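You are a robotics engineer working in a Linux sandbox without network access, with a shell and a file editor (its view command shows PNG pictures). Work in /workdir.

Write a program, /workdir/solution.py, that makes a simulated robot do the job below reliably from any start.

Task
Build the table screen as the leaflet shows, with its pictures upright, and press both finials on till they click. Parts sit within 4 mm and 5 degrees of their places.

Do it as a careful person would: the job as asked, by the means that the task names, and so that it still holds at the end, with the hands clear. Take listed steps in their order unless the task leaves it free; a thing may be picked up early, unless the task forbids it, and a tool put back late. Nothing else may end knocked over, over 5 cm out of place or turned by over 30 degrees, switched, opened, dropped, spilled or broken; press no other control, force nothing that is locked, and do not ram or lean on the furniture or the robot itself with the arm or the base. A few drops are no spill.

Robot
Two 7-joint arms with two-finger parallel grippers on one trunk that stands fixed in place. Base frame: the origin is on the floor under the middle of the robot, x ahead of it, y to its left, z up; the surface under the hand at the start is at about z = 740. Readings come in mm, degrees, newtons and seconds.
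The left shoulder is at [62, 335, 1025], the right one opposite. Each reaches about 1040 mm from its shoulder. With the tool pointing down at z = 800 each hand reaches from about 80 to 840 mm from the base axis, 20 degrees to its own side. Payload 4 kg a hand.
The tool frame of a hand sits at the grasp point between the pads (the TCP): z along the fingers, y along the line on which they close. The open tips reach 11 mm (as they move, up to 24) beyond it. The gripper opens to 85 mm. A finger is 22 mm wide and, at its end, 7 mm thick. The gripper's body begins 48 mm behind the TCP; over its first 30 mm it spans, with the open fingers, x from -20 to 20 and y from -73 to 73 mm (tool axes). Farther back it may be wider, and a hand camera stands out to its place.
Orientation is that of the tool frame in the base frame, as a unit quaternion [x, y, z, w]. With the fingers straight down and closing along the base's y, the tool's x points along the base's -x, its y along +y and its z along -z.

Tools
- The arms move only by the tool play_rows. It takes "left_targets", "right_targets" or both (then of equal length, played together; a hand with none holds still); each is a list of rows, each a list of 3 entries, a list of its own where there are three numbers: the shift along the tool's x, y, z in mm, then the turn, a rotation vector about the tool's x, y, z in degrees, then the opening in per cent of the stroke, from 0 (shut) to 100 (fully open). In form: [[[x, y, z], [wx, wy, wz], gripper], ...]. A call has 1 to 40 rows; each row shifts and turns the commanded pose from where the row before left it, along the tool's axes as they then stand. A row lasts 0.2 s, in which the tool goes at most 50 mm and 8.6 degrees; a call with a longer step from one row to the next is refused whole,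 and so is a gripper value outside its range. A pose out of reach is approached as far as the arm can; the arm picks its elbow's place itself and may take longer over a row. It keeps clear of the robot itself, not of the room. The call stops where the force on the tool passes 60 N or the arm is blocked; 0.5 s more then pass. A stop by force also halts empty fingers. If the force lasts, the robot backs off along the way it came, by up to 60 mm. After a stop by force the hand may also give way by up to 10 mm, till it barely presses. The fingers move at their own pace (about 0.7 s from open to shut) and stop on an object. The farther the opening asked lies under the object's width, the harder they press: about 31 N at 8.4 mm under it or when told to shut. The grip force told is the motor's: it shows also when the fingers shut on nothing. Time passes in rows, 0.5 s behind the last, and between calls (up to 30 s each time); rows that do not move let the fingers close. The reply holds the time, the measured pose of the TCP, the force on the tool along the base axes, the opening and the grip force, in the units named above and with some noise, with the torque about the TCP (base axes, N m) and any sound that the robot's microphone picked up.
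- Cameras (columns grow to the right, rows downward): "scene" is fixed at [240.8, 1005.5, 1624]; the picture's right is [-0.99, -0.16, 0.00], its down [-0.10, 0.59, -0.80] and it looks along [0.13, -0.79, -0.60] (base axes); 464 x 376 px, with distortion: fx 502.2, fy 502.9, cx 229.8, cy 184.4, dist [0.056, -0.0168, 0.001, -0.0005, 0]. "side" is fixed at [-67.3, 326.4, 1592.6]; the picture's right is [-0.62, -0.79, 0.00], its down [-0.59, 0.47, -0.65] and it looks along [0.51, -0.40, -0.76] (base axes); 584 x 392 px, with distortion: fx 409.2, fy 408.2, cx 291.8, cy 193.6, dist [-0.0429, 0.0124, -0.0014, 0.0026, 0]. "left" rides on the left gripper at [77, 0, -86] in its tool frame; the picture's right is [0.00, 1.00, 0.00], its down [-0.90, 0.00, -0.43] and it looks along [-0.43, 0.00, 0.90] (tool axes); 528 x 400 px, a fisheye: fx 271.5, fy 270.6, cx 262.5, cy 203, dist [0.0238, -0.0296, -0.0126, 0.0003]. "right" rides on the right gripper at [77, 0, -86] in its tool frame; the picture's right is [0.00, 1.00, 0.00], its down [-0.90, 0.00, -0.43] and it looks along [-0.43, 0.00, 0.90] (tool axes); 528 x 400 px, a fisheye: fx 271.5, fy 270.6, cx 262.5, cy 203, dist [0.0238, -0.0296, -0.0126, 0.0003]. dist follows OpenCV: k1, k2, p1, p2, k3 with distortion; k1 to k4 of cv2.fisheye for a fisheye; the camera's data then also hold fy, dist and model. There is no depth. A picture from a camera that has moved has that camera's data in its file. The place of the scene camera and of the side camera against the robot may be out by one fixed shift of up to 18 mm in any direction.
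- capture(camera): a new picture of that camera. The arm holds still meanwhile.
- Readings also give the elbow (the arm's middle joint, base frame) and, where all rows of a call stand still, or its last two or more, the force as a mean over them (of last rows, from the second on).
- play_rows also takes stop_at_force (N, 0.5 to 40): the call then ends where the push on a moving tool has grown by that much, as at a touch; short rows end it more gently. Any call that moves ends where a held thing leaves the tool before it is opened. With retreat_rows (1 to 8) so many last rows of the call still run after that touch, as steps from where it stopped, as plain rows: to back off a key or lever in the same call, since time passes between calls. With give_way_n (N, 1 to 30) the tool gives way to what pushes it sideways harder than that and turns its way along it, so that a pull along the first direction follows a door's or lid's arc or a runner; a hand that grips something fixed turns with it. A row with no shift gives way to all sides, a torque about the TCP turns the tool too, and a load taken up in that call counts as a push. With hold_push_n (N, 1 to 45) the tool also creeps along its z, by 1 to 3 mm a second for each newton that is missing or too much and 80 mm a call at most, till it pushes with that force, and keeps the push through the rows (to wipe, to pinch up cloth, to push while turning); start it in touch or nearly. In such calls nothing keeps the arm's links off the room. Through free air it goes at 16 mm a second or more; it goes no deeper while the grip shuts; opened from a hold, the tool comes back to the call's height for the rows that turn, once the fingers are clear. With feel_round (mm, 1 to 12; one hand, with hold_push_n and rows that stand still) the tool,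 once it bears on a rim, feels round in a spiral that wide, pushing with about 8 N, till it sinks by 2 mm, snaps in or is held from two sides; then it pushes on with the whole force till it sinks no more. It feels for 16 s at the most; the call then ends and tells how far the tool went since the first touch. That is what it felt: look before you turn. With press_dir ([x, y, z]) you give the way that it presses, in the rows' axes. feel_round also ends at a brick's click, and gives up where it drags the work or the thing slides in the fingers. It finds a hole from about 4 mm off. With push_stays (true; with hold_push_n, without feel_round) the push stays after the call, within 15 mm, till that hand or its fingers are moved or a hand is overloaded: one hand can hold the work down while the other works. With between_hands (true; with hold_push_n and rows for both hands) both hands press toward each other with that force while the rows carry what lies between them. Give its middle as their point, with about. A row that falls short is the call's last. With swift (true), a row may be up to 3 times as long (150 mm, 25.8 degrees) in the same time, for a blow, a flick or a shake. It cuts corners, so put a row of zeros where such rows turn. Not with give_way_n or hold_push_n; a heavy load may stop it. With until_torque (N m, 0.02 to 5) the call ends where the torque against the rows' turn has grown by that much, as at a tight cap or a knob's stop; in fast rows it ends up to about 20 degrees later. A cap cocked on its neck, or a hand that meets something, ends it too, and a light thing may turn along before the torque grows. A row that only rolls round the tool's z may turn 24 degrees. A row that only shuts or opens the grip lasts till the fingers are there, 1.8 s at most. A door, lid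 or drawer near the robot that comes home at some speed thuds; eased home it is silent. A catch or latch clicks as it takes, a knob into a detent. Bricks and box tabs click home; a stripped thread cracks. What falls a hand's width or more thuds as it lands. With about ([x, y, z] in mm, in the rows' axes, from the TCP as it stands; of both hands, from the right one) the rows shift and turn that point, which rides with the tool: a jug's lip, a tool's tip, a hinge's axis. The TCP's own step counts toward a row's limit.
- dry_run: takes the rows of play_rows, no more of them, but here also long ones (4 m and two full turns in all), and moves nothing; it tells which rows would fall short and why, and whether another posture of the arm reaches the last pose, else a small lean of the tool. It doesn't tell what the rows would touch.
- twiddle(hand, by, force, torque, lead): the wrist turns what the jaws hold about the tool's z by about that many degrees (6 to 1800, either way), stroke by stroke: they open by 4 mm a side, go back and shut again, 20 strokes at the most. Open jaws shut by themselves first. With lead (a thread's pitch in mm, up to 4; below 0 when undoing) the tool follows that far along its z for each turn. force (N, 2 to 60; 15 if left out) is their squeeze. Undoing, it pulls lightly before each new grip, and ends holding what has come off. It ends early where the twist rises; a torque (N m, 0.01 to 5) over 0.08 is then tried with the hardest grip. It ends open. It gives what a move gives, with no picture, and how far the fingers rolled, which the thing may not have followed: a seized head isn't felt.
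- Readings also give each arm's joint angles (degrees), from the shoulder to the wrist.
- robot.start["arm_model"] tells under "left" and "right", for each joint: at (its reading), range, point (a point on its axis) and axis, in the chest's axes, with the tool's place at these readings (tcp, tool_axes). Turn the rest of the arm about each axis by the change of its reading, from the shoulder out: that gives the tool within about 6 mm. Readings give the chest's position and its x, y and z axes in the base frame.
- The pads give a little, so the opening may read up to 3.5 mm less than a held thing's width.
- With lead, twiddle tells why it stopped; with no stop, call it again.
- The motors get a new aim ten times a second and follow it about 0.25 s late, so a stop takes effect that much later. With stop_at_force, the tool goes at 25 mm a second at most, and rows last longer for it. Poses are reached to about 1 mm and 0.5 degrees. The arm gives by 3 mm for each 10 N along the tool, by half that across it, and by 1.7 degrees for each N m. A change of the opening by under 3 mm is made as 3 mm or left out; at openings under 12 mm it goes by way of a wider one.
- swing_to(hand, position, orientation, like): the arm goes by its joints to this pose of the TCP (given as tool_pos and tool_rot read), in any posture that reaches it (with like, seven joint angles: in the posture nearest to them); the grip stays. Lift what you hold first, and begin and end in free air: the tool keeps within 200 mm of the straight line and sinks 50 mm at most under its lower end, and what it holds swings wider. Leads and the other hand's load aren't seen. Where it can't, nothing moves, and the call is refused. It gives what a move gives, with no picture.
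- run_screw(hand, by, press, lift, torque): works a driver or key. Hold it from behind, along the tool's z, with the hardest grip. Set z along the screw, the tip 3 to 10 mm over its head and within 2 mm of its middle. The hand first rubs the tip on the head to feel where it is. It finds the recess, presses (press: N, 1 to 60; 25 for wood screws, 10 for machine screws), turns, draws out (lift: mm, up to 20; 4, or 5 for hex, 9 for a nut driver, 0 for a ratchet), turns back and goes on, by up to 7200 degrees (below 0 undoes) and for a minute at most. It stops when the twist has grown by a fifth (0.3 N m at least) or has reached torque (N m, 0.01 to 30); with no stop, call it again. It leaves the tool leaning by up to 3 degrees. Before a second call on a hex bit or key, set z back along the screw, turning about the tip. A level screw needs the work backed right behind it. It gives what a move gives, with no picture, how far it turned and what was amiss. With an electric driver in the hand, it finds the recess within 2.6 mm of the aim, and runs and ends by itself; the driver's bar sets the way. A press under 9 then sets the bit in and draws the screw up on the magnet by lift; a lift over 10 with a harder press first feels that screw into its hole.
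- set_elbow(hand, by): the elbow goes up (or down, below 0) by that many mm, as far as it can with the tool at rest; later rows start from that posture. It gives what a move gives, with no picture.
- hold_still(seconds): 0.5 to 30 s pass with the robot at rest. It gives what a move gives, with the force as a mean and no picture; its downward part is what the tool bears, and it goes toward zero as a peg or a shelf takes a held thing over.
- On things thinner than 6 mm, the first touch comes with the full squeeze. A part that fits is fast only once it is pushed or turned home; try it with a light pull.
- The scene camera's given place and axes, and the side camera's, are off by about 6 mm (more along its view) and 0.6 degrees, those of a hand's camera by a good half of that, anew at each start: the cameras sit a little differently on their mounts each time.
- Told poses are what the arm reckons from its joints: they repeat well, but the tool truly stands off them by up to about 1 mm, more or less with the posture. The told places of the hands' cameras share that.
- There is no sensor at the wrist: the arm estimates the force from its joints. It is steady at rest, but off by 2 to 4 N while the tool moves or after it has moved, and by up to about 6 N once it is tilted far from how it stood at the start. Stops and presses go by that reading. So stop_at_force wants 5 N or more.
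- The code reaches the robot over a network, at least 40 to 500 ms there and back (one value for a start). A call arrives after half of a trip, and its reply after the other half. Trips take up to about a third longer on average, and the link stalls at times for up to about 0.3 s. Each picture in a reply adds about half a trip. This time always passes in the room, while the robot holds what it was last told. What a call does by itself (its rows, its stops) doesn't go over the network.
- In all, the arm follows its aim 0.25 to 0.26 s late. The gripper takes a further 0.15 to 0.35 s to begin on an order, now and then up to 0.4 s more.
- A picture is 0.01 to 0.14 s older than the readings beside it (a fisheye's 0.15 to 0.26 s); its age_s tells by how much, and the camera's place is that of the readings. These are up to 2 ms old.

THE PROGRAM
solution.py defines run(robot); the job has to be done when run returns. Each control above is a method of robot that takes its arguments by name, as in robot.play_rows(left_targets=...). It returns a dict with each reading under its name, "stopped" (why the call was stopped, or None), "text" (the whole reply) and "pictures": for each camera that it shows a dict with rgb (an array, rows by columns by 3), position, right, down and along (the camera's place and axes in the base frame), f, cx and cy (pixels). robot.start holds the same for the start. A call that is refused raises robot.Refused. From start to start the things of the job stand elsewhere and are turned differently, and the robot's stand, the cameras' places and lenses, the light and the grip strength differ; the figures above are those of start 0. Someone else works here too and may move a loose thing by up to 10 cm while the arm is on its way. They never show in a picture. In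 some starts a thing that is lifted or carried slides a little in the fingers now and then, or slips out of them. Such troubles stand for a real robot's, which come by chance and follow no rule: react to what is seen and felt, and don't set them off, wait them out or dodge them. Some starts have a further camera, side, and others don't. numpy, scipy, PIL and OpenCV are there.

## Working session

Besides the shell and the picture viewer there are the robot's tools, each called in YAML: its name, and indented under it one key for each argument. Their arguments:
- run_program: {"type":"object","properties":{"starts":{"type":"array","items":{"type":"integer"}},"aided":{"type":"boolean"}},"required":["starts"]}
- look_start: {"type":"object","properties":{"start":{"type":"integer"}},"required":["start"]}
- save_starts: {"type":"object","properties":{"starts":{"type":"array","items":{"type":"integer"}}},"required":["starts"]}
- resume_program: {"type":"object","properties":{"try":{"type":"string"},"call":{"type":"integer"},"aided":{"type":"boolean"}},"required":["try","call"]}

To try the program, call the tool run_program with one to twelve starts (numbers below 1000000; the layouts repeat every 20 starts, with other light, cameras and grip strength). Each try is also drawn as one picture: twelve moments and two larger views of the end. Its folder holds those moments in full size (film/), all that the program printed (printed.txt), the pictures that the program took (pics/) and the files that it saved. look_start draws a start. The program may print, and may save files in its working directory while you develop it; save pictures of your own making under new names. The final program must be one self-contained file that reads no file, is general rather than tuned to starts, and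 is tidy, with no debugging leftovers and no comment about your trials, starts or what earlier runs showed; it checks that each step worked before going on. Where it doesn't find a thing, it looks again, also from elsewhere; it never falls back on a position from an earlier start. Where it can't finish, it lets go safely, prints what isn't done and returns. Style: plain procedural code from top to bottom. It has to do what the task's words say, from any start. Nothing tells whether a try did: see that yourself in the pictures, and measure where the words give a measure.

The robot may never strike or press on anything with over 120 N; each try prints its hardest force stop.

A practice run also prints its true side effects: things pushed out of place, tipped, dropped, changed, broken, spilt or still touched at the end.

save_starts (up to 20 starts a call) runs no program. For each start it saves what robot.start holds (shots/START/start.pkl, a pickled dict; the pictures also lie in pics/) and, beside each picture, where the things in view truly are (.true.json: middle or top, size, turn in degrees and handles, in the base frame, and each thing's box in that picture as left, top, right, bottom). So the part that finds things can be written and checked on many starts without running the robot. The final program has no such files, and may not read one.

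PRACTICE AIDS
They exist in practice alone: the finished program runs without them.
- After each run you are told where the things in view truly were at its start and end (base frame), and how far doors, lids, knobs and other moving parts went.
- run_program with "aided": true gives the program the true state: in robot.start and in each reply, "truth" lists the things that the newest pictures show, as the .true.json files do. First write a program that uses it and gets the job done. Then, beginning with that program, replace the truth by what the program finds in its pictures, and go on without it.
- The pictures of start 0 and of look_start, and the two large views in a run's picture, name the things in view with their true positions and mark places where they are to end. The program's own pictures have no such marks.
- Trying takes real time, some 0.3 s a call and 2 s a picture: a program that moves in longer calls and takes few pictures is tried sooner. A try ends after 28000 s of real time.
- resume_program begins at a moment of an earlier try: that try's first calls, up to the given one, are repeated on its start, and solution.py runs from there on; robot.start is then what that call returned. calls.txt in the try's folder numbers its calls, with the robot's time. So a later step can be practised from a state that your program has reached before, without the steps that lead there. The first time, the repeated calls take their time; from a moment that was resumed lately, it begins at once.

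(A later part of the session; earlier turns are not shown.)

View /workdir/v/a.png

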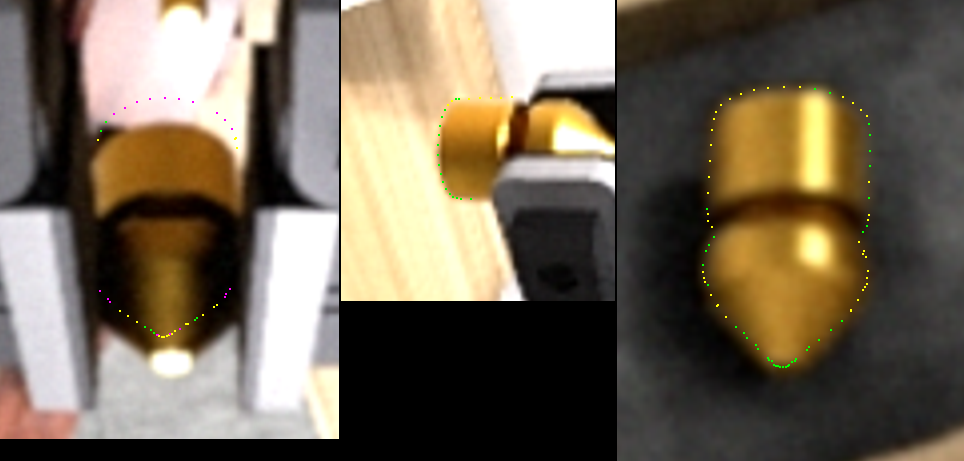

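```bash
cd /workdir && grep -E "close|around|survey|grip" runs/018_start10/notes.txt | cut -c1-170 | head -24; grep -E "meas r" runs/018_start10/notes.txt | cut -c1-150 | head -8; for r in runs/018_*; do echo $r; grep -E "finial" $r/notes.txt | grep -E "close|around|meas" | cut -c1-125; done
```

```text
[26 t68] survey [('base', 0), ('leaflet', 0.6), ('post boa', 0.71), ('panel bo', 0.78), ('post', 0.51), ('post', 0.48), ('plum pan', 0.87), ('narrow p', 0.73), ('brace', 
[31 t99] close r brace [4.26 0.41] 0.85 d [ 4.2 -0.6 -0.  -0.   0.  -0.4] E[ 3.3 -0.4  0.6] y-0.3 t0.0/0 
[35 t106] grip r brace 10.0 cost 0.0
[68 t157] close r brace [2.71 0.69] 0.84 d [-2.7  0.  -0.  -0.   0.  -0.7] E[-3.5 -0.2  0.6] y-0.7 t0.0/0 
[72 t164] grip r brace 10.0 cost 0.0
[110 t228] close r brace [2.91 0.83] 0.8 d [-2.9 -0.3 -0.  -0.   0.  -0.8] E[-3.6  0.   0.6] y-0.1 t0.0/0 
[114 t235] grip r brace 10.0 cost 0.0
[153 t318] close r brace [3.56 1.43] 0.79 d [ 3.5 -0.5 -0.   0.   0.  -1.4] E[ 2.7 -0.9  0.7] y-0.1 t0.0/0 
[157 t326] grip r brace 10.0 cost 0.0
[189 t380] close r post [3.52 1.14] 0.76 d [-1.  -3.4  0.   0.  -0.  -1.1] E[-0.9  3.3  0.4] y0.3 t0.0/0 
[193 t387] grip r post 20.1 cost 0.0
[234 t456] close r post [3.08 0.11] 0.74 d [-0.2 -3.1  0.   0.   0.  -0.1] E[-0.8  3.6  0.4] y0.7 t0.0/0 
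[238 t463] grip r post 20.4 cost 0.0
[277 t538] close l narrow panel [0.42 0.2 ] 0.56 d [ 0.3  0.3 -0.   0.  -0.  -0.2] E[-0.6  0.3  0. ] y-0.8 t0.0/0 
[281 t546] grip l narrow panel 5.6 cost 1.0
[320 t627] around - middle rail 0.0 0.75 d [-0.8 -0.6  0.4 -0.8  0.   0.2] E[0.1 0.5 0.2] y-0.3 t0.8/0 
[324 t636] close l middle rail [0.78 0.07] 0.79 d [ 0.4  0.7  0.  -0.  -0.   0.1] E[-0.6  0.3  0.2] y-0.3 t0.8/0 
[328 t643] grip l middle rail 16.8 cost 1.0
[360 t702] close l plum panel [0.44 0.13] 0.94 d [-0.4  0.2 -0.  -0.   0.  -0.1] E[-0.5 -1.   0. ] y-0.6 t0.0/0 
[364 t709] grip l plum panel 5.6 cost 0.0
[402 t785] around - top rail 0.0 0.77 d [-0.7  0.   0.   0.   0.   0.1] E[-0.2  0.2  0. ] y-0.5 t0.0/0 
[406 t792] close l top rail [0.95 0.18] 0.81 d [-0.9 -0.2  0.  -0.   0.  -0.2] E[ 0.2 -0.7  0. ] y-0.6 t0.0/0 
[410 t799] grip l top rail 21.9 cost 0.0
[443 t855] around - finial 0.0 0.46 d [   0.    -2.3    1.9 -163.6    0.     2.9] E[-4.5 -0.1  0.3] y-95.9 t89.0/88 
[41 t118] meas r brace 1.0 0.65 d [-0.3 -0.  -0.6  0.   0.7  0. ] E[ 3.  -1.9 -0.9] y0.2 t0.7/0 | base E[ 2.3 -1.1  0.3] y0.2 t0.1/0
[45 t122] meas r brace 1.0 0.7 d [-1.2  0.6  0.6  0.  -1.  -0. ] E[ 1.8 -0.9 -0.2] y0.2 t1.0/1 | base E[ 1.7 -0.7  0.6] y0.1 t0.1/0
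[50 t127] meas r brace 1.0 0.55 d [ 1.3 -0.1 -0.1 -0.   1.5 -0. ] E[ 3.3 -1.5 -0.1] y0.3 t1.5/0 | base E[ 2.4 -0.7  0.5] y0.1 t0.1/0
[55 t133] meas r brace 1.0 0.74 d [ 0.5 -0.   0.   0.1  1.2  0. ] E[ 3.1 -2.   0.3] y0.3 t1.5/1 | base E[ 2.7 -1.1  0.7] y0.1 t0.1/0
[83 t190] meas r brace 1.0 0.75 d [ 2.1  1.1  0.3  0.   0.4 -0. ] E[ 1.7 -1.6  0.1] y0.1 t0.4/0 | base E[ 2.3 -1.1 -0.1] y0.4 t0.0/0
[87 t193] meas r brace 1.0 0.72 d [-0.3  0.1 -0.4 -0.  -0.1  0. ] E[ 2.7 -1.4 -0. ] y0.1 t0.3/0 | base E[ 2.8 -1.2 -0.3] y0.5 t0.0/0
[92 t199] meas r brace 1.0 0.69 d [-1.1 -0.1 -0.8  0.  -1.   0. ] E[ 3.6 -1.8 -1.5] y-0.4 t0.7/0 | base E[ 3.2 -1.1 -0.2] y0.5 t0.0/0
[97 t205] meas r brace 1.0 0.73 d [ 0.7 -0.1 -0.4 -0.1  0.7  0. ] E[ 3.5 -1.8 -1.4] y-0.4 t0.7/0 | base E[ 3.2 -1.   0.1] y0.4 t0.0/0
runs/018_start1
[450 t915] around - finial 0.0 0.64 d [-0.1 -0.4  0.5  1.9 -7.7 -0.2] E[-0.4  0.2  0.4] y-95.6 t81.3/88 
[454 t922] close r finial [0.6  0.38] 0.53 d [ 0.1  0.   0.6  0.4 -0.  -0.1] E[-1.   0.2  0.4] y-96.0 t81.3/88 
[471 t961] meas r finial 1.0 0.8 d [-0.9 -0.4 -0.1 -0.   6.7  0. ] E[ 1.3 -1.2  0.2] y-157.6 t6.7/6 | base E[ 1.9 -2.   0.5] 
[475 t964] meas r finial 1.0 0.79 d [-0.7 -0.1  0.4  0.  -0.4  0. ] E[ 1.6 -2.3  0.6] y11.9 t0.3/1 | base E[ 2.3 -2.2  0.7] y
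[480 t970] meas r finial 1.0 0.69 d [-0.4  0.3  0.5 -0.1 -1.5 -0. ] E[ 1.8 -3.   0.1] y20.6 t2.0/1 | base E[ 1.8 -2.3  0.7] y
[485 t976] meas r finial 1.0 0.62 d [ 0.5 -0.1 -0.2 -0.   2.9 -0. ] E[ 2.  -2.7 -0. ] y-161.6 t2.8/1 | base E[ 1.  -1.3  0.4]
[505 t1014] around - finial 0.0 0.74 d [ -4.5   0.4  -2.3 179.4   0.  -14.2] E[-1.2 -0.2  0.3] y82.7 t89.0/88 
[509 t1025] close r finial [1.26 1.43] 0.76 d [ 0.  -0.4  1.2 -1.4 -0.   0. ] E[-1.2 -1.5  0.3] y84.1 t89.0/88 
[527 t1085] around - finial 0.0 0.76 d [ 0.   2.4  0.4 -0.6 -0.   0. ] E[ 0.2 -1.  -0.2] y84.4 t90.0/88 
[532 t1105] close l finial [0.77 0.13] 0.77 d [-0.   0.6 -0.4  0.1  0.  -0. ] E[ 0.7 -0.4 -0.2] y84.3 t90.0/88 
[560 t1162] meas l finial 1.0 0.62 d [-1.5  1.1 -1.7  0.  -3.2  0.2] E[ 2.   0.2 -1.2] y-157.1 t3.3/2 | base E[ 2.7  0.1 -1. 
[565 t1167] meas l finial 1.0 0.6 d [ 0.6 -0.2  1.  -0.  -0.2  0.1] E[ 1.3 -0.1 -0.9] y-109.3 t0.1/1 | base E[ 2.2  0.3 -0.4]
[570 t1174] meas l finial 1.0 0.64 d [ 0.3  0.3  1.3  0.1 -0.2  0. ] E[ 1.8 -0.6  0.3] y-144.2 t0.5/1 | base E[ 2.4 -0.1 -0.1
runs/018_start10
[443 t855] around - finial 0.0 0.46 d [   0.    -2.3    1.9 -163.6    0.     2.9] E[-4.5 -0.1  0.3] y-95.9 t89.0/88 
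[447 t868] close r finial [7.29 1.83] 0.47 d [ 0.1  0.2  7.3  1.8 -0.  -0. ] E[ 2.6 -1.8  0.3] y-97.7 t89.0/88 
[463 t908] meas r finial 0.0 0.65 d [ 3.3 -1.5 -1.2 -0.  10.1  0.1] E[-0.6  2.7  2.1] y-158.5 t10.1/2 | base E[ 0.3 -1.   1.1
runs/018_start13
[427 t814] around - finial 0.0 0.56 d [  0.2  -4.6   7.4 -15.5 -10.7   1.7] E[-1.   0.7  0.2] y96.9 t78.2/88 
[431 t822] close r finial [1.05 0.17] 0.61 d [-0.1  0.8 -0.7 -0.2 -0.   0. ] E[-1.5 -0.3  0.2] y97.1 t78.2/88 
[448 t862] meas r finial 1.0 0.67 d [-0.6  1.  -0.3 -0.   9.7 -0.2] E[-1.9 -1.9 -0.5] y156.1 t9.7/10 | base E[-1.2 -1.5 -0.4]
[452 t866] meas r finial 1.0 0.77 d [ 0.4 -0.7 -0.3  0.1  1.4 -0. ] E[-1.1 -1.7 -0.4] y154.8 t1.6/1 | base E[-1.2 -1.5 -0.3] 
[457 t872] meas r finial 1.0 0.64 d [-0.2  0.5  0.5 -0.1 -0.6  0.2] E[-1.6 -1.9 -0.2] y3.6 t0.4/2 | base E[-1.5 -1.2 -0.6] y-
[462 t877] meas r finial 1.0 0.68 d [ 0.8 -0.1 -0.5 -0.  -1.6  0. ] E[-1.8 -0.6 -1.2] y-29.7 t1.7/1 | base E[-1.8  0.1 -0.9] 
[466 t884] meas r finial 1.0 0.56 d [ 0.4 -0.   0.3  0.   1.8  0.2] E[-1.5 -1.1 -1.3] y168.0 t0.9/0 | base E[-1.8  0.5 -0.9] 
[486 t923] around - finial 0.0 0.79 d [ 0.   0.6  0.1 -2.  -0.   0. ] E[-1.  -0.7  0.3] y-0.7 t89.0/90 
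[490 t930] close r finial [0.1  0.41] 0.72 d [-0.   0.1 -0.  -0.4  0.   0. ] E[-0.8 -0.7  0.3] y-0.3 t89.0/90 
[508 t966] around - finial 0.0 0.76 d [ 0.4  4.  -0.1 -2.6  0.1 -0.1] E[-0.3 -0.9  0.3] y-95.0 t89.0/88 
[512 t984] close r finial [1.54 1.81] 0.86 d [-0.  -1.3 -0.9  1.8  0.  -0. ] E[-1.1  0.4  0.3] y-96.8 t89.0/88 
[526 t1034] meas r finial 1.0 0.79 d [-1.9 -0.6 -0.8 -0.   0.6 -0.1] E[-0.4 -2.  -0.7] y-144.7 t0.4/1 | base E[-1.6 -1.3  0.1
[531 t1041] meas r finial 1.0 0.62 d [ 4.   0.4 -4.   0.1  4.8  0.2] E[-0.6  1.8 -5.1] y-161.8 t4.9/2 | base E[-1.8  4.8  0.6
[535 t1044] meas r finial 1.0 0.64 d [-2.7  0.1  2.4 -0.  -3.2 -0. ] E[-1.   0.3 -2.9] y18.1 t3.2/6 | base E[-1.8  3.9  0.2] 
[541 t1052] meas r finial 1.0 0.62 d [ 2.  -0.1 -1.3  0.   2.6 -0. ] E[-0.8  1.6 -4.4] y-164.2 t2.5/3 | base E[-2.1  4.   0.3
[547 t1059] meas r finial 1.0 0.66 d [ 2.9  0.1 -3.   0.   2.9  0. ] E[-0.   4.3 -6.9] y-153.8 t2.8/6 | base E[-1.4  4.4  0.5
[551 t1063] meas r finial 1.0 0.61 d [-4.7 -0.3  4.5  0.  -4.9 -0.2] E[-0.5 -0.1 -2. ] y21.6 t4.7/8 | base E[-1.1  5.2  0.4] 
[555 t1068] meas r finial 1.0 0.58 d [ 1.8  0.1 -2.5  0.   2.6  0. ] E[-1.1  2.8 -5.3] y-159.5 t2.6/4 | base E[-1.9  4.9  0.4
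[560 t1075] meas r finial 1.0 0.61 d [ 3.7 -0.1 -4.   0.1  5.2 -0. ] E[ 0.1  6.4 -8.9] y-158.8 t5.0/7 | base E[-1.5  7.2  0.4
[564 t1082] meas r finial 0.0 0.57 d [ -5.4   0.    6.2   0.1 -14.1  -0. ] E[-0.5  1.6 -3.1] y19.9 t15.3/1 | base E[-1.6  6.4
[568 t1090] meas r finial 0.0 0.53 d [ 5.4 -0.1 -3.   0.1  9.5  0.1] E[ 0.   7.  -8.6] y-153.0 t8.6/33 | base E[-2.3  6.9  0.
[614 t1215] around - finial 0.0 0.89 d [ 0.4  0.3  0.2  0.1  0.  -0.2] E[0.2 0.9 1.1] y-155.9 t30.5/32 
[618 t1235] close l finial [2.46 0.19] 0.85 d [-2.1  0.2 -1.2 -0.1  0.   0.2] E[-0.4 -1.5  1.1] y-155.7 t30.5/32 
[631 t1271] meas l finial 1.0 0.69 d [-2.6 -0.3 -1.1  0.1  2.9  0.1] E[-0.1  2.7  0.6] y-157.5 t2.7/1 | base E[0.1 2.3 0.6] y
[636 t1277] meas l finial 1.0 0.61 d [-1.3  0.2  1.5  0.1 -2.6 -0. ] E[0.1 3.1 1.3] y23.0 t2.8/2 | base E[-0.1  2.5  0.2] y-0
[641 t1283] meas l finial 1.0 0.62 d [-2.3 -0.1  2.7  0.  -5.6  0.1] E[0.3 5.3 3.8] y23.3 t5.6/1 | base E[-0.3  2.4 -0. ] y-0
[645 t1288] meas l finial 1.0 0.71 d [ 0.8  0.1 -1.2  0.1  1.9 -0.1] E[0.3 4.5 2.5] y24.8 t3.7/1 | base E[-0.3  2.5  0. ] y-0
[650 t1294] meas l finial 1.0 0.65 d [-0.2 -0.1  0.7  0.1 -0.6  0. ] E[0.9 4.7 3.9] y36.5 t0.7/4 | base E[-0.3  2.3  0.6] y-0
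runs/018_start17
[441 t1001] around - finial 0.0 0.73 d [-0.   3.5 -1.3 -1.9 -0.   0. ] E[-1.1 -0.7  0.3] y-96.7 t89.0/88 
[445 t1008] close r finial [0.45 0.81] 0.77 d [ 0.  -0.1  0.4 -0.8 -0.   0. ] E[-1.5 -0.9  0.3] y-95.9 t89.0/88 
[458 t1043] meas r finial 1.0 0.75 d [-0.8 -0.4 -0.4 -0.1  1.1  0.1] E[ 0.6 -2.1  0.1] y-162.0 t1.1/1 | base E[ 1.1 -2.2  0.1
[463 t1050] meas r finial 1.0 0.83 d [-0.8 -0.1  0.7 -0.   0.2  0. ] E[ 1.1 -2.2  0.2] y-107.4 t0.2/2 | base E[ 0.6 -1.4 -0.6
[469 t1058] meas r finial 1.0 0.83 d [ 0.4  0.1 -0.3 -0.   0.3 -0. ] E[ 0.7 -1.9 -0.4] y-117.6 t0.3/3 | base E[ 0.5 -1.7 -0.3
[474 t1065] meas r finial 1.0 0.72 d [ 0.1 -0.3 -0.2 -0.  -2.3 -0. ] E[ 1.5 -2.2  0.1] y14.4 t2.0/3 | base E[ 0.3 -1.2 -0.4] 
[478 t1072] meas r finial 1.0 0.71 d [0.5 0.1 0.4 0.  3.7 0. ] E[ 0.8 -1.7 -0.2] y-147.6 t2.9/1 | base E[-0.4 -0.5 -0.6] y0.6
[498 t1115] around - finial 0.0 0.58 d [ 0.   4.7  1.7 -6.7 -0.   0.1] E[-0.5 -0.1  0.3] y-95.3 t89.0/88 
[502 t1134] close r finial [1.47 2.2 ] 0.65 d [-0.  -1.5 -0.2  2.2 -0.  -0. ] E[-1.9 -0.6  0.3] y-97.5 t89.0/88 
[515 t1166] meas r finial 1.0 0.86 d [-0.1 -1.1  0.4 -0.   1.1 -0.1] E[ 0.6 -1.6 -0.4] y-151.7 t1.1/1 | base E[ 0.7 -2.8  0.2
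[520 t1173] meas r finial 1.0 0.68 d [-0.3 -0.2  0.4 -0.  -0.2  0.1] E[ 1.2 -2.4 -0.2] y4.4 t0.2/2 | base E[ 0.4 -2.4 -0.4] y
[525 t1180] meas r finial 1.0 0.65 d [-1.4 -0.   2.  -0.  -2.4 -0. ] E[ 0.9 -3.7  1.6] y21.8 t2.5/2 | base E[ 0.3 -2.3 -0.1] 
runs/018_start3
[444 t845] around - finial 0.0 0.64 d [-1.1  2.1 -0.2  0.5 -2.8 -0. ] E[ 1.  -0.3  1.3] y-96.3 t86.2/88 
[448 t859] close r finial [1.24 3.03] 0.56 d [ 0.  -1.2  0.4  3.  -0.  -0.2] E[ 1.7 -1.3  1.3] y-99.3 t86.2/88 
[463 t890] meas r finial 1.0 0.81 d [ 0.5 -0.5  0.1  0.1  1.2  0.1] E[ 2.3 -1.7  0.7] y-162.9 t1.0/1 | base E[ 1.8 -1.6  0.3]
[468 t896] meas r finial 1.0 0.76 d [-0.1  0.1  0.7 -0.1 -1.4  0.1] E[ 1.5 -1.4  1. ] y21.3 t1.4/1 | base E[ 1.6 -1.9  0.7] y
[473 t902] meas r finial 1.0 0.67 d [-3.  -0.3  2.1 -0.1 -2.7 -0.1] E[ 3.7 -3.5  3.5] y24.0 t2.8/0 | base E[ 1.5 -1.5  0.6] y
[492 t942] around - finial 0.0 0.53 d [ -1.8  -4.8   1.  145.9   0.2  -2. ] E[ 0.7 -0.3  2.1] y95.2 t89.4/88 
[496 t955] close r finial [1.22 2.1 ] 0.49 d [ 0.  -1.1  0.5  2.1 -0.  -0. ] E[ 1.1 -1.5  2.1] y93.1 t89.4/88 
[511 t984] meas r finial 1.0 0.8 d [ 1.3 -0.1  0.6 -0.   0.5  0. ] E[ 1.8 -2.   0.6] y163.6 t0.5/3 | base E[ 1.8 -1.7  1.4] y
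[516 t990] meas r finial 1.0 0.75 d [ 0.3 -0.3  0.2  0.1  1.   0.1] E[ 2.  -1.9  0.8] y151.4 t1.0/3 | base E[ 1.7 -1.7  1. ] 
[521 t995] meas r finial 1.0 0.7 d [-0.   0.5  0.6 -0.1 -2.3  0. ] E[ 2.  -2.2  0.6] y-29.2 t2.4/4 | base E[ 1.6 -1.5  1. ] y
[525 t1002] meas r finial 1.0 0.61 d [ 0.4 -0.4  1.5 -0.1  3.6  0.1] E[ 1.2 -1.6 -0. ] y160.9 t2.5/1 | base E[ 1.3 -1.4  0.8]
runs/018_start4
[412 t821] around - finial 0.0 0.6 d [-1.2  4.3  0.3 -3.8 -4.2  0.2] E[0.6 0.9 1.4] y-95.5 t84.8/88 
[416 t832] close r finial [0.66 0.37] 0.66 d [-0.1 -0.1 -0.6  0.4 -0.  -0. ] E[-0.1  0.9  1.4] y-95.9 t84.8/88 
[430 t864] meas r finial 1.0 0.73 d [-1.3 -0.1  1.1 -0.1  1.9 -0.1] E[-1.9 -1.6 -0.4] y-155.6 t1.7/3 | base E[-2.8 -0.4 -0.4]
[435 t870] meas r finial 1.0 0.78 d [ 0.2  0.   0.1 -0.   0.3 -0.1] E[-2.3 -1.  -0.8] y-152.4 t0.4/1 | base E[-2.9 -0.1 -0.4]
[440 t876] meas r finial 1.0 0.7 d [-0.3  0.2  0.6  0.1 -1.6  0.1] E[-2.8 -1.5 -0.5] y25.1 t1.2/1 | base E[-3.2  0.2 -0.9] y0
[460 t917] around - finial 0.0 0.79 d [-1.   1.2  1.5  6.3 34.3  1.8] E[-0.3  0.6 -0.8] y14.5 t123.3/124 
[464 t926] close r finial [0.07 0.78] 0.84 d [ 0.  -0.1 -0.   0.6 -0.   0.4] E[-0.4  0.6 -0.8] y13.7 t123.3/124 
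[484 t985] around - finial 0.0 0.84 d [  3.5  -3.1  -6.3  -9.3 -24.3  -4.6] E[-0.7  1.8  0.3] y94.8 t89.0/88 
[488 t992] close r finial [0.6  0.62] 0.66 d [ 0.   0.   0.6 -0.6  0.   0. ] E[-0.5  2.4  0.3] y95.4 t89.0/88 
[503 t1028] meas r finial 1.0 0.81 d [-0.6  0.3  0.  -0.  -0.  -0. ] E[-3.4  2.9  0.4] y115.4 t0.2/1 | base E[-3.4  3.6  0.3]
[507 t1031] meas r finial 1.0 0.83 d [-0.4  0.1 -0.1 -0.   0.2 -0. ] E[-3.7  3.   0.1] y135.9 t0.4/1 | base E[-3.6  3.3  0.2]
[512 t1038] meas r finial 1.0 0.67 d [-0.2  0.   0.6  0.1 -2.4 -0.1] E[-4.4  2.8  0.7] y-20.1 t2.4/1 | base E[-3.5  3.8  0.2]
[517 t1044] meas r finial 1.0 0.8 d [-0.1 -0.3  0.5  0.1 -0.2  0.1] E[-4.2  3.1  0.9] y-69.3 t0.2/1 | base E[-3.3  3.6  0.1] 
[521 t1050] meas r finial 1.0 0.67 d [ 0.1  0.3 -0.6  0.  -0.4  0. ] E[-3.9  3.3 -0.2] y-14.0 t1.5/0 | base E[-3.1  4.2 -0.1]
runs/018_start5
[432 t750] around - finial 0.0 0.69 d [  0.8   0.8  -5.  166.6   0.7 -55.5] E[-1.6  1.7  0.1] y-86.7 t77.4/89 
[436 t757] close r finial [1.2  1.61] 0.62 d [-0.3  0.2 -1.1  1.6 -0.  -0.4] E[-1.5  0.5  0.1] y-88.3 t77.4/89 
[451 t789] meas r finial 1.0 0.77 d [-0.2  0.4  0.3  0.1  9.3  0.1] E[-0.3 -0.9  0.4] y-25.3 t9.0/11 | base E[-0.7 -0.8  0. ]
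[455 t792] meas r finial 1.0 0.66 d [-0.9  0.  -0.2 -0.  -1.7  0.1] E[ 0.1 -1.4  0.4] y153.3 t1.8/2 | base E[-0.2 -1.5  0.2] 
[460 t797] meas r finial 1.0 0.72 d [ 0.9 -0.2 -0.1 -0.   5.   0. ] E[ 0.3 -1.   0.4] y-28.3 t5.0/4 | base E[-0.3 -0.5 -0.4] 
[466 t803] meas r finial 1.0 0.72 d [-0.8  0.   0.1  0.1 -0.5  0. ] E[-0.  -2.   0.3] y140.4 t0.5/1 | base E[-0.6 -0.9 -0.4] 
[472 t808] meas r finial 1.0 0.67 d [ 0.2  0.1 -0.4  0.   0.1  0. ] E[-0.7 -1.   0.3] y-61.5 t0.4/0 | base E[-0.7 -0.9 -0.2] 
[478 t814] meas r finial 1.0 0.67 d [-0.3 -0.2 -0.2 -0.1 -0.3 -0.1] E[ 0.2 -2.   0.4] y156.8 t0.3/1 | base E[-0.7 -0.9 -0.2] 
[484 t820] meas r finial 1.0 0.6 d [-0.1  0.1 -0.2  0.  -3.6 -0.2] E[ 0.1 -2.1 -0.2] y154.5 t3.6/0 | base E[-0.8 -0.7 -0.5] y
[489 t825] meas r finial 1.0 0.61 d [ 0.8 -0.2  0.  -0.1  3.2  0.1] E[-0.6 -0.7 -0.1] y-27.0 t3.1/3 | base E[-0.2 -0.3 -0.5] 
[508 t853] around - finial 0.0 0.55 d [  3.5   3.5   3.3  -3.7 -13.6   0.4] E[-0.6  0.5 -0.5] y-95.0 t77.4/88 
[512 t860] close r finial [0.48 1.98] 0.66 d [-0.1  0.3 -0.3  1.9 -0.  -0.4] E[-0.5  0.1 -0.5] y-97.0 t77.4/88 
[526 t889] meas r finial 0.0 0.84 d [ 0.   0.7  0.5  0.  11.6  0. ] E[-0.9 -0.3 -0.2] y-156.1 t11.6/11 | base E[-1.1  0.6  0.
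[531 t893] meas r finial 1.0 0.85 d [-0.3 -0.   0.5 -0.1  0.6  0.1] E[-0.5 -0.7  0.4] y-169.9 t0.7/1 | base E[-1.1  0.5  0.4]
[536 t898] meas r finial 1.0 0.83 d [-0.2 -0.3  0.4 -0.1 -0.7  0.1] E[-0.2 -0.9  0.2] y11.3 t0.3/1 | base E[-0.7  0.4  0.4] y
[541 t903] meas r finial 1.0 0.82 d [-0.2  0.3  0.2 -0.1 -0.5  0. ] E[-1.  -0.4  0. ] y43.9 t0.5/1 | base E[-0.8 -0.1  0.2] y
[545 t908] meas r finial 1.0 0.77 d [ 0.4 -0.  -0.3  0.1  0.7 -0.1] E[-0.5 -0.7 -0.3] y-29.3 t0.3/1 | base E[-0.4  0.5 -0.1] 
runs/018_start6
[457 t856] around - finial 0.0 0.49 d [  3.5  -1.5  -2.1 162.7  -0.6   1.3] E[0.3 0.4 0.3] y-98.2 t89.0/88 
[461 t869] close r finial [inf inf] 0 d [-0.  0. -0. -0. -0.  0.] E[0.3 0.4 0.3] y-98.2 t89.0/88 
[470 t883] around - finial 0.0 0.59 d [ 0.1 -0.1 -0.1 -2.1 -3.2  0.1] E[0.2 0.3 0.2] y-96.1 t85.8/88 
[474 t894] close r finial [1.32 4.43] 0.49 d [-0.1  0.9 -1.   4.4  0.  -0.3] E[-1.1  0.6  0.2] y-100.5 t85.8/88 
[494 t931] around - finial 0.0 0.6 d [-0.5  1.3 -4.8 45.9 -2.7 -4.4] E[-0.1  0.7  1.1] y-96.3 t83.0/88 
[498 t943] close r finial [0.82 0.16] 0.73 d [-0.1 -0.2 -0.8 -0.2 -0.   0. ] E[-0.9  0.7  1.1] y-96.2 t83.0/88 
[515 t978] meas r finial 1.0 0.8 d [-0.1 -0.4  0.5 -0.   5.  -0. ] E[ 0.2 -1.   0. ] y-158.6 t5.0/5 | base E[ 0.1 -1.2  0.1] 
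[519 t981] meas r finial 1.0 0.71 d [-0.  -0.1  0.1  0.1 -1.4  0. ] E[ 1.1 -1.7  0.2] y20.4 t1.2/1 | base E[ 0.2 -1.5  0.3] y
[524 t986] meas r finial 1.0 0.79 d [ 0.4  0.1  0.4 -0.1  0.9 -0. ] E[-0.2 -0.9 -0.1] y-152.7 t0.7/2 | base E[-0.1 -1.1  0.1]
[529 t992] meas r finial 1.0 0.6 d [ 0.   0.2  0.1 -0.  -0.2  0. ] E[ 0.1 -0.6  0.1] y-12.3 t0.1/2 | base E[ 0.1 -0.3 -0.2] y
[533 t998] meas r finial 1.0 0.65 d [ 0.3 -0.1  2.1  0.   3.4 -0. ] E[-0.6  0.2 -0.8] y-150.1 t2.3/2 | base E[-0.2 -0.1 -0.2]
[550 t1024] around - finial 0.0 0.74 d [-0.8 -0.  -0.2 -1.7 -5.4  0.1] E[-0.3  0.6  1. ] y1.1 t83.6/90 
[554 t1037] close r finial [0.33 3.18] 0.78 d [-0.   0.2 -0.2  3.2  0.  -0.4] E[-0.5  0.4  1. ] y-2.1 t83.6/90 
[574 t1074] around - finial 0.0 0.76 d [ 1.7  0.8  0.1 -3.   1.3 10.2] E[-0.5  0.5  0.7] y-95.9 t82.9/88 
[578 t1090] close r finial [1.6  0.02] 0.76 d [-0.2  0.7 -1.4  0.  -0.  -0. ] E[-1.5 -0.7  0.7] y-95.9 t82.9/88 
[592 t1116] meas r finial 1.0 0.71 d [-0.3 -0.8  0.2  0.1  6.3 -0.1] E[-0.2 -0.7  0.3] y-158.8 t6.2/5 | base E[-0.4 -1.   0.3
[596 t1120] meas r finial 1.0 0.76 d [-0.7  0.1  1.2  0.   0.1 -0. ] E[-0.  -1.1  1.6] y-29.4 t0.2/2 | base E[ 0.1 -3.1  0.2]
[601 t1125] meas r finial 1.0 0.69 d [ 0.2  0.1 -0.4 -0.1  0.3 -0.1] E[ 0.3 -0.9  0.9] y-97.4 t0.3/2 | base E[-0.5 -0.7  0.4]
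[605 t1128] meas r finial 1.0 0.73 d [-0.  -0.2  0.   0.   0.1  0. ] E[-0.  -1.4  0.7] y-121.2 t0.3/2 | base E[-0.5 -0.8  0.3
[610 t1133] meas r finial 1.0 0.58 d [ 0.2  0.5 -0.2  0.1 -0.4  0.1] E[-0.3 -0.9  0.3] y51.8 t0.4/2 | base E[-1.1 -0.6 -0.1] 
[614 t1140] meas r finial 1.0 0.63 d [ 0.4 -0.4  0.4  0.1  2.5 -0.1] E[-0.1 -1.  -0.1] y-144.4 t1.5/1 | base E[-0.3 -1.2  0. 
```

```bash
cd /workdir && cat > /tmp/q3.py <<'E'
import sys; sys.path.insert(0,'tools')
from dbg import *
m=module(); spy(m); ims=[]
for a in sys.argv[1:]:
    run,call=a.split(':'); R=Run(m,run)
    sn=[x for x in R.S if x[0]=='measure_in_hand' and x[1]<int(call)][-1]
    hand,item=R.restore(sn)
    try: r=m.measure_in_hand(R,hand,item)
    except m.Trouble as e: r=e
    t=R.true(item); b=R.true(m.the_base())
    print(a,r,'E',m.middle_of(item)-t['centre'],'base',m.middle_of(m.the_base())-b['centre'],'tilt',np.degrees(np.arccos(item['pose'][2,2])).round(1),t['tilt'])
    V=m.VIEWS
    ims+=[draw(m,v,[item],m.scene+[w['gripper'] for w in V],4,crop=True,gain=1.3) for v in V]
pack(ims)
E
python3 /tmp/q3.py 018_start13:526 018_start13:531 018_start13:547 018_start13:641 018_start3:473 018_start17:525; tools/notes.sh 018_start13 515 620 220 | grep -v meas
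```

```text
018_start13:526 True E [-0.37 -1.96 -0.73] base [-1.65 -1.3   0.08] tilt 0.4 1
018_start13:531 True E [-0.58  1.85 -5.14] base [-1.79  4.85  0.57] tilt 4.9 2
018_start13:547 True E [-0.05  4.26 -6.92] base [-1.35  4.44  0.5 ] tilt 2.8 6
018_start13:641 True E [0.29 5.34 3.78] base [-0.35  2.41 -0.04] tilt 5.6 1
018_start3:473 True E [ 3.69 -3.53  3.46] base [ 1.45 -1.5   0.61] tilt 2.8 0
018_start17:525 True E [ 0.9  -3.69  1.64] base [ 0.32 -2.33 -0.08] tilt 2.5 2
[516 t991] grip r finial 17.9 cost 2.0
[537 t1049] stop: stopped in row 9 (right hand)
[575 t1102] check_seat TROUBLE the finial does not sit in its place
[575 t1102] seat_part TROUBLE the finial does not sit in its place
[605 t1193] survey [('base', 0), ('brace', 0.85), ('brace', 0.81), ('brace', 0.83), ('brace', 0.9), ('post', 0.84), ('post', 0.81), ('narrow p', 0.9), ('middle r', 0.65), ('plum pan', 0.88), ('top rail', 0.59), ('finial'
[614 t1215] around - finial 0.0 0.89 d [ 0.4  0.3  0.2  0.1  0.  -0.2] E[0.2 0.9 1.1] y-155.9 t30.5/32 
[618 t1235] close l finial [2.46 0.19] 0.85 d [-2.1  0.2 -1.2 -0.1  0.   0.2] E[-0.4 -1.5  1.1] y-155.7 t30.5/32 
```

View /workdir/v/a.png

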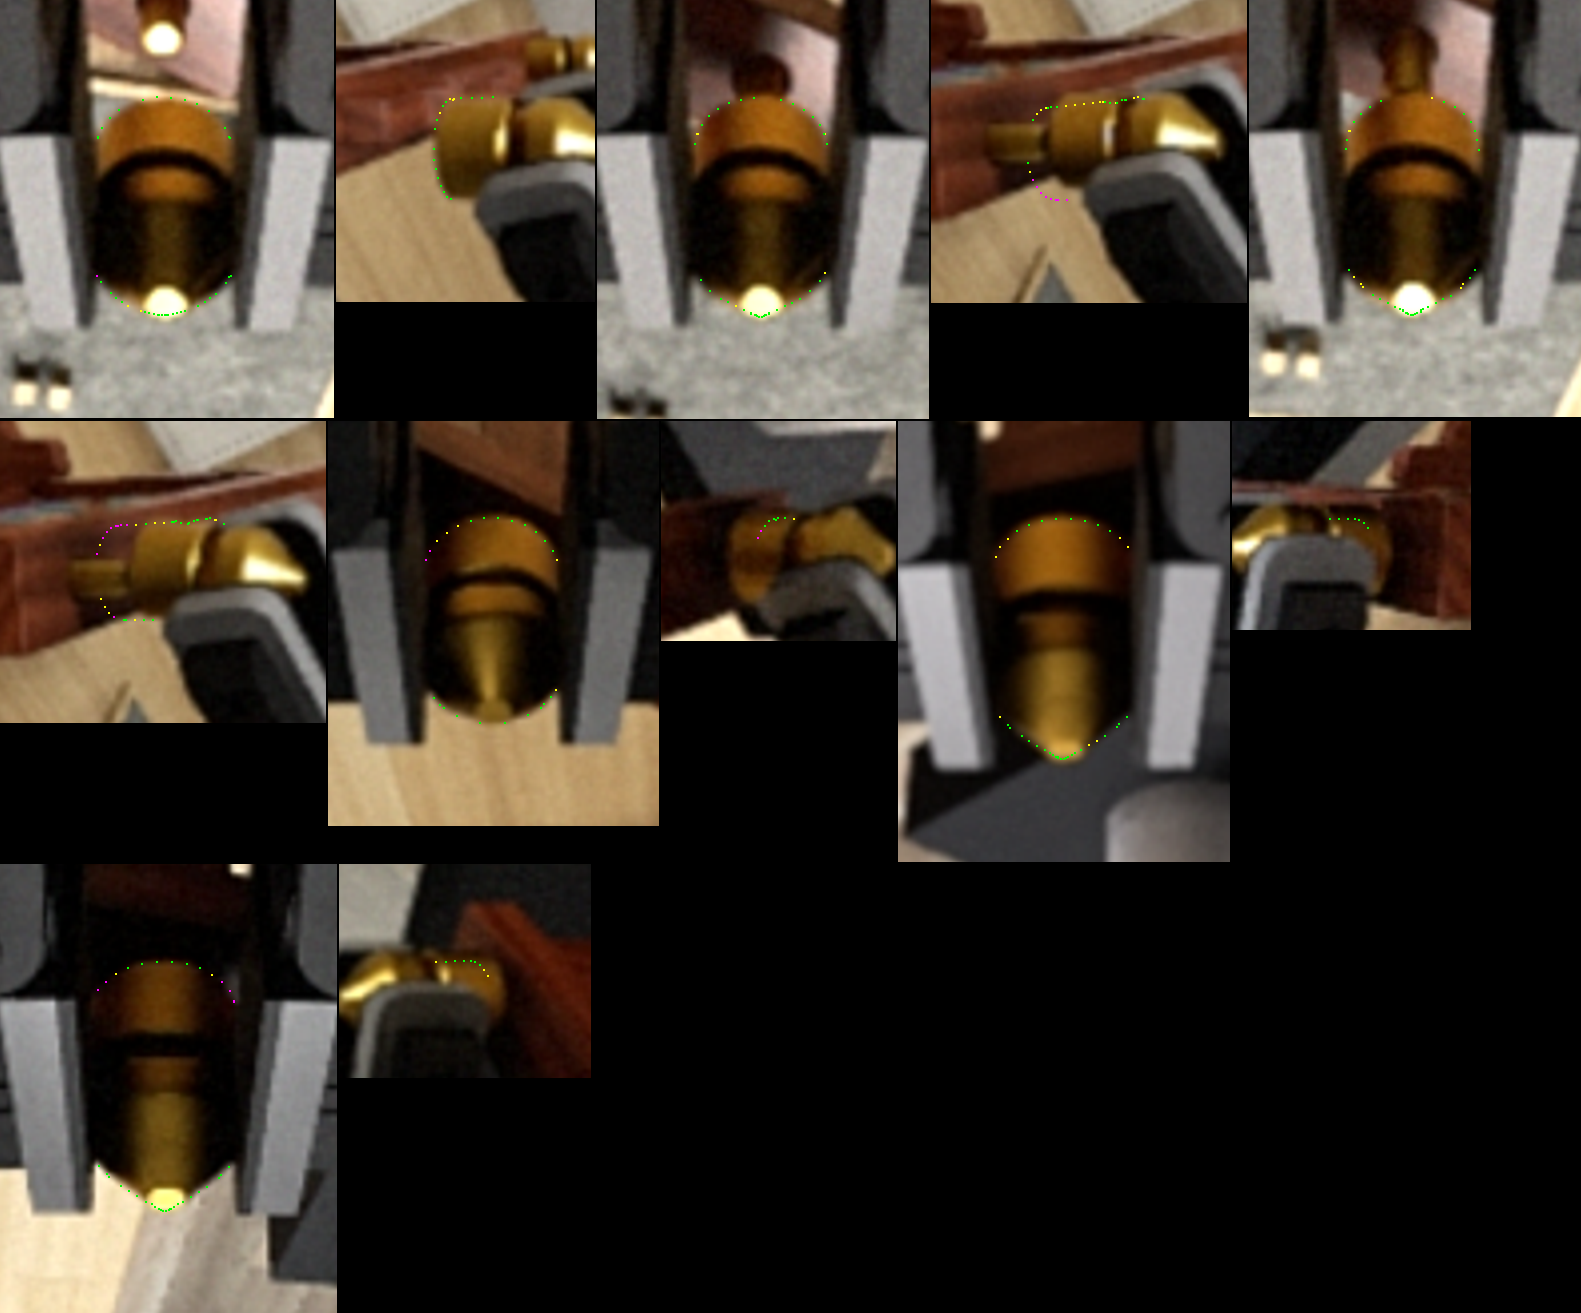

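```bash
cd /workdir && cat tools/evalm.py; cat > tools/calib.py <<'E'
import sys; sys.path.insert(0,'tools')
from dbg import *
def survey_views(m,run):
    R=Run(m,run); sn=[x for x in R.S if x[0]=='survey'][0]; R.restore(sn); V=[]
    for i,(n,k,o) in enumerate(R.L[1:60],1):
        if not isinstance(o,dict): continue
        if n=='capture':
            h=k['camera']; p=dict(o['pictures'][h]); p['rgb']=np.array(Image.open(R.files[i]).convert('RGB')); a=m.arms[h]
            v=m.corrected(m.make_view(p,h,a['pose'],a['width'])); v['truth']=o.get('truth'); V.append(v)
            if len(V)==8: break
        elif 'left_tool_pos' in o: m.take_readings(o)
    return R,V
if __name__=='__main__':
  for run in sys.argv[1:]:
    m=module(); R,V=survey_views(m,run); cal=m.calibrate; fit=m.fit; keep={}
    def fit2(views,items,*a):
        r=fit(views,items,*a)
        if any('view' in i for i in items): keep['tips']=[i for i in items if 'view' in i]; print('  shares',np.round(r,2))
        return r
    def calibrate(views):
        cal(views)
        for h in m.HANDS: print('  ',h,'lens',m.step_between(np.eye(4),m.arms[h]['lens']),'tips',m.step_between(m.inverse(m.shift())@f0[h],m.arms[h]['lens']@m.arms[h]['fingers']))
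    f0={h:m.arms[h]['fingers'] for h in m.HANDS}
    m.fit=fit2; m.calibrate=calibrate; m.find_loose=lambda *a:None
    print(run); m.recognise(V)
    R.truth=sum((v['truth'] or [] for v in V),[])
    for it in m.scene[3:]:
        t=R.true(it); print('  ',it['kind'],t and m.middle_of(it)-t['centre'])
  marks=[i for i in m.scene if i['kind'] in ('base',*m.RACKS)]
  pack([draw(m,v,marks+[t for t in keep['tips'] if t['view'] is v],m.scene,2) for v in V[4:]],width=2200)
E
python3 tools/calib.py 018_start4 018_start10
```

```text
import sys; sys.path.insert(0,'/workdir/tools')
from dbg import *
from multiprocessing import Pool
def one(run):
    m=module(); spy(m); R=Run(m,run); out=[]; last=None
    if os.environ.get('SET'): exec(os.environ['SET'],m.__dict__)
    for sn in R.snaps('measure_in_hand'):
        prev=(m.the_base()['pose'],m.arms[last[0]]['grip']) if last else None
        a=R.restore(sn); hand,item=a
        key=(hand,sn[2][1],m.arms[hand]['first grip'].tobytes())
        if last==key and sn[1]-lastcall<9: m.the_base()['pose'],m.arms[hand]['grip']=prev
        else: m.arms[hand]['grip']=m.arms[hand]['first grip'] if last!=key else m.arms[hand]['grip']
        last=key; lastcall=sn[1]
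        try: r=m.measure_in_hand(R,hand,item)
        except m.Trouble as e: out.append((run,sn[1],item['kind'],None,str(e))); continue
        t,b=R.true(item),R.true(m.the_base())
        if t and b:
            ref=m.middle_of(m.the_base())-b['centre']
            P=[p for p in m.seated() if p['kind']=='post' and R.true(p)]
            if len(P)==2: ref=np.mean([m.middle_of(p)-R.true(p)['centre'] for p in P]+[ref],0)
            e=(m.middle_of(item)-t['centre']-ref)@m.the_base()['pose'][:3,:3]
            lean=[m.carry(m.inverse(m.the_base()['pose'])@p['pose'],175*m.UP)-m.carry(p['seat'],175*m.UP) for p in P]
            out.append((run,sn[1],item['kind'],e,np.abs(lean).max() if P else 0))
    return out
if __name__=='__main__':
    O=sum(Pool(2).map(one,sys.argv[1:]),[])
    for k in dict.fromkeys(o[2] for o in O):
        E=np.array([o[3] for o in O if o[2]==k and o[3] is not None]); print(k.ljust(13),len(E),'mean',E.mean(0),'sd',E.std(0),'max',abs(E).max(0),'lean',np.percentile([o[4] for o in O if o[2]==k and o[3] is not None],[50,100]))
    for o in O:
        if o[3] is None or abs(o[3]).max()>float(os.environ.get('T',2.2)): print(*o)
018_start4
  shares [0.6  0.64 0.67 0.55 0.6  0.57 0.6  0.49 0.54]
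   left lens [-0.85  1.63  5.26  0.05  0.2  -0.31] tips [ 0.03  0.2   0.09 -0.    0.    0.  ]
   right lens [ 1.8   2.9  -2.5  -0.14  0.01  0.54] tips [ 0.04  0.23 -0.13 -0.    0.    0.  ]
  shares [0.59 0.71 0.6  0.64 0.67 0.55 0.6  0.57 0.6  0.49 0.54]
   left lens [-0.48  1.61  5.19  0.05  0.17 -0.31] tips [ 0.08  0.51  0.06 -0.    0.    0.  ]
   right lens [ 2.2   2.99 -2.67 -0.11 -0.05  0.53] tips [ 0.08  0.53 -0.29 -0.    0.    0.  ]
   base [-0.66  0.61  0.52]
   leaflet [ 2.49 -0.98 -0.5 ]
   post board [-0.51 -0.48 -0.  ]
   panel board [-0.39  0.79  0.5 ]
018_start10
  shares [0.58 0.63 0.65 0.52 0.58 0.37 0.4  0.44 0.4 ]
   left lens [ 1.7   2.22 -0.83 -0.26  0.15  0.06] tips [ 0.03  0.11  0.06 -0.    0.    0.  ]
   right lens [-1.29 -2.23  3.49 -1.13  0.18 -0.32] tips [-0.16 -0.02 -0.03  0.   -0.   -0.  ]
  shares [0.58 0.66 0.66 0.63 0.65 0.52 0.58 0.37 0.4  0.44 0.39]
   left lens [ 1.76  2.3  -1.04 -0.21  0.14  0.07] tips [ 0.11  0.14 -0.07 -0.    0.    0.  ]
   right lens [-1.23 -1.7   3.6  -1.    0.16 -0.36] tips [-0.49  0.04  0.01  0.   -0.   -0.  ]
   base [-1.28 -0.34  0.52]
   leaflet [ 4.03  0.53 -0.5 ]
   post board [-0.87 -0.96 -0.  ]
   panel board [-0.93  0.94  0.5 ]
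```

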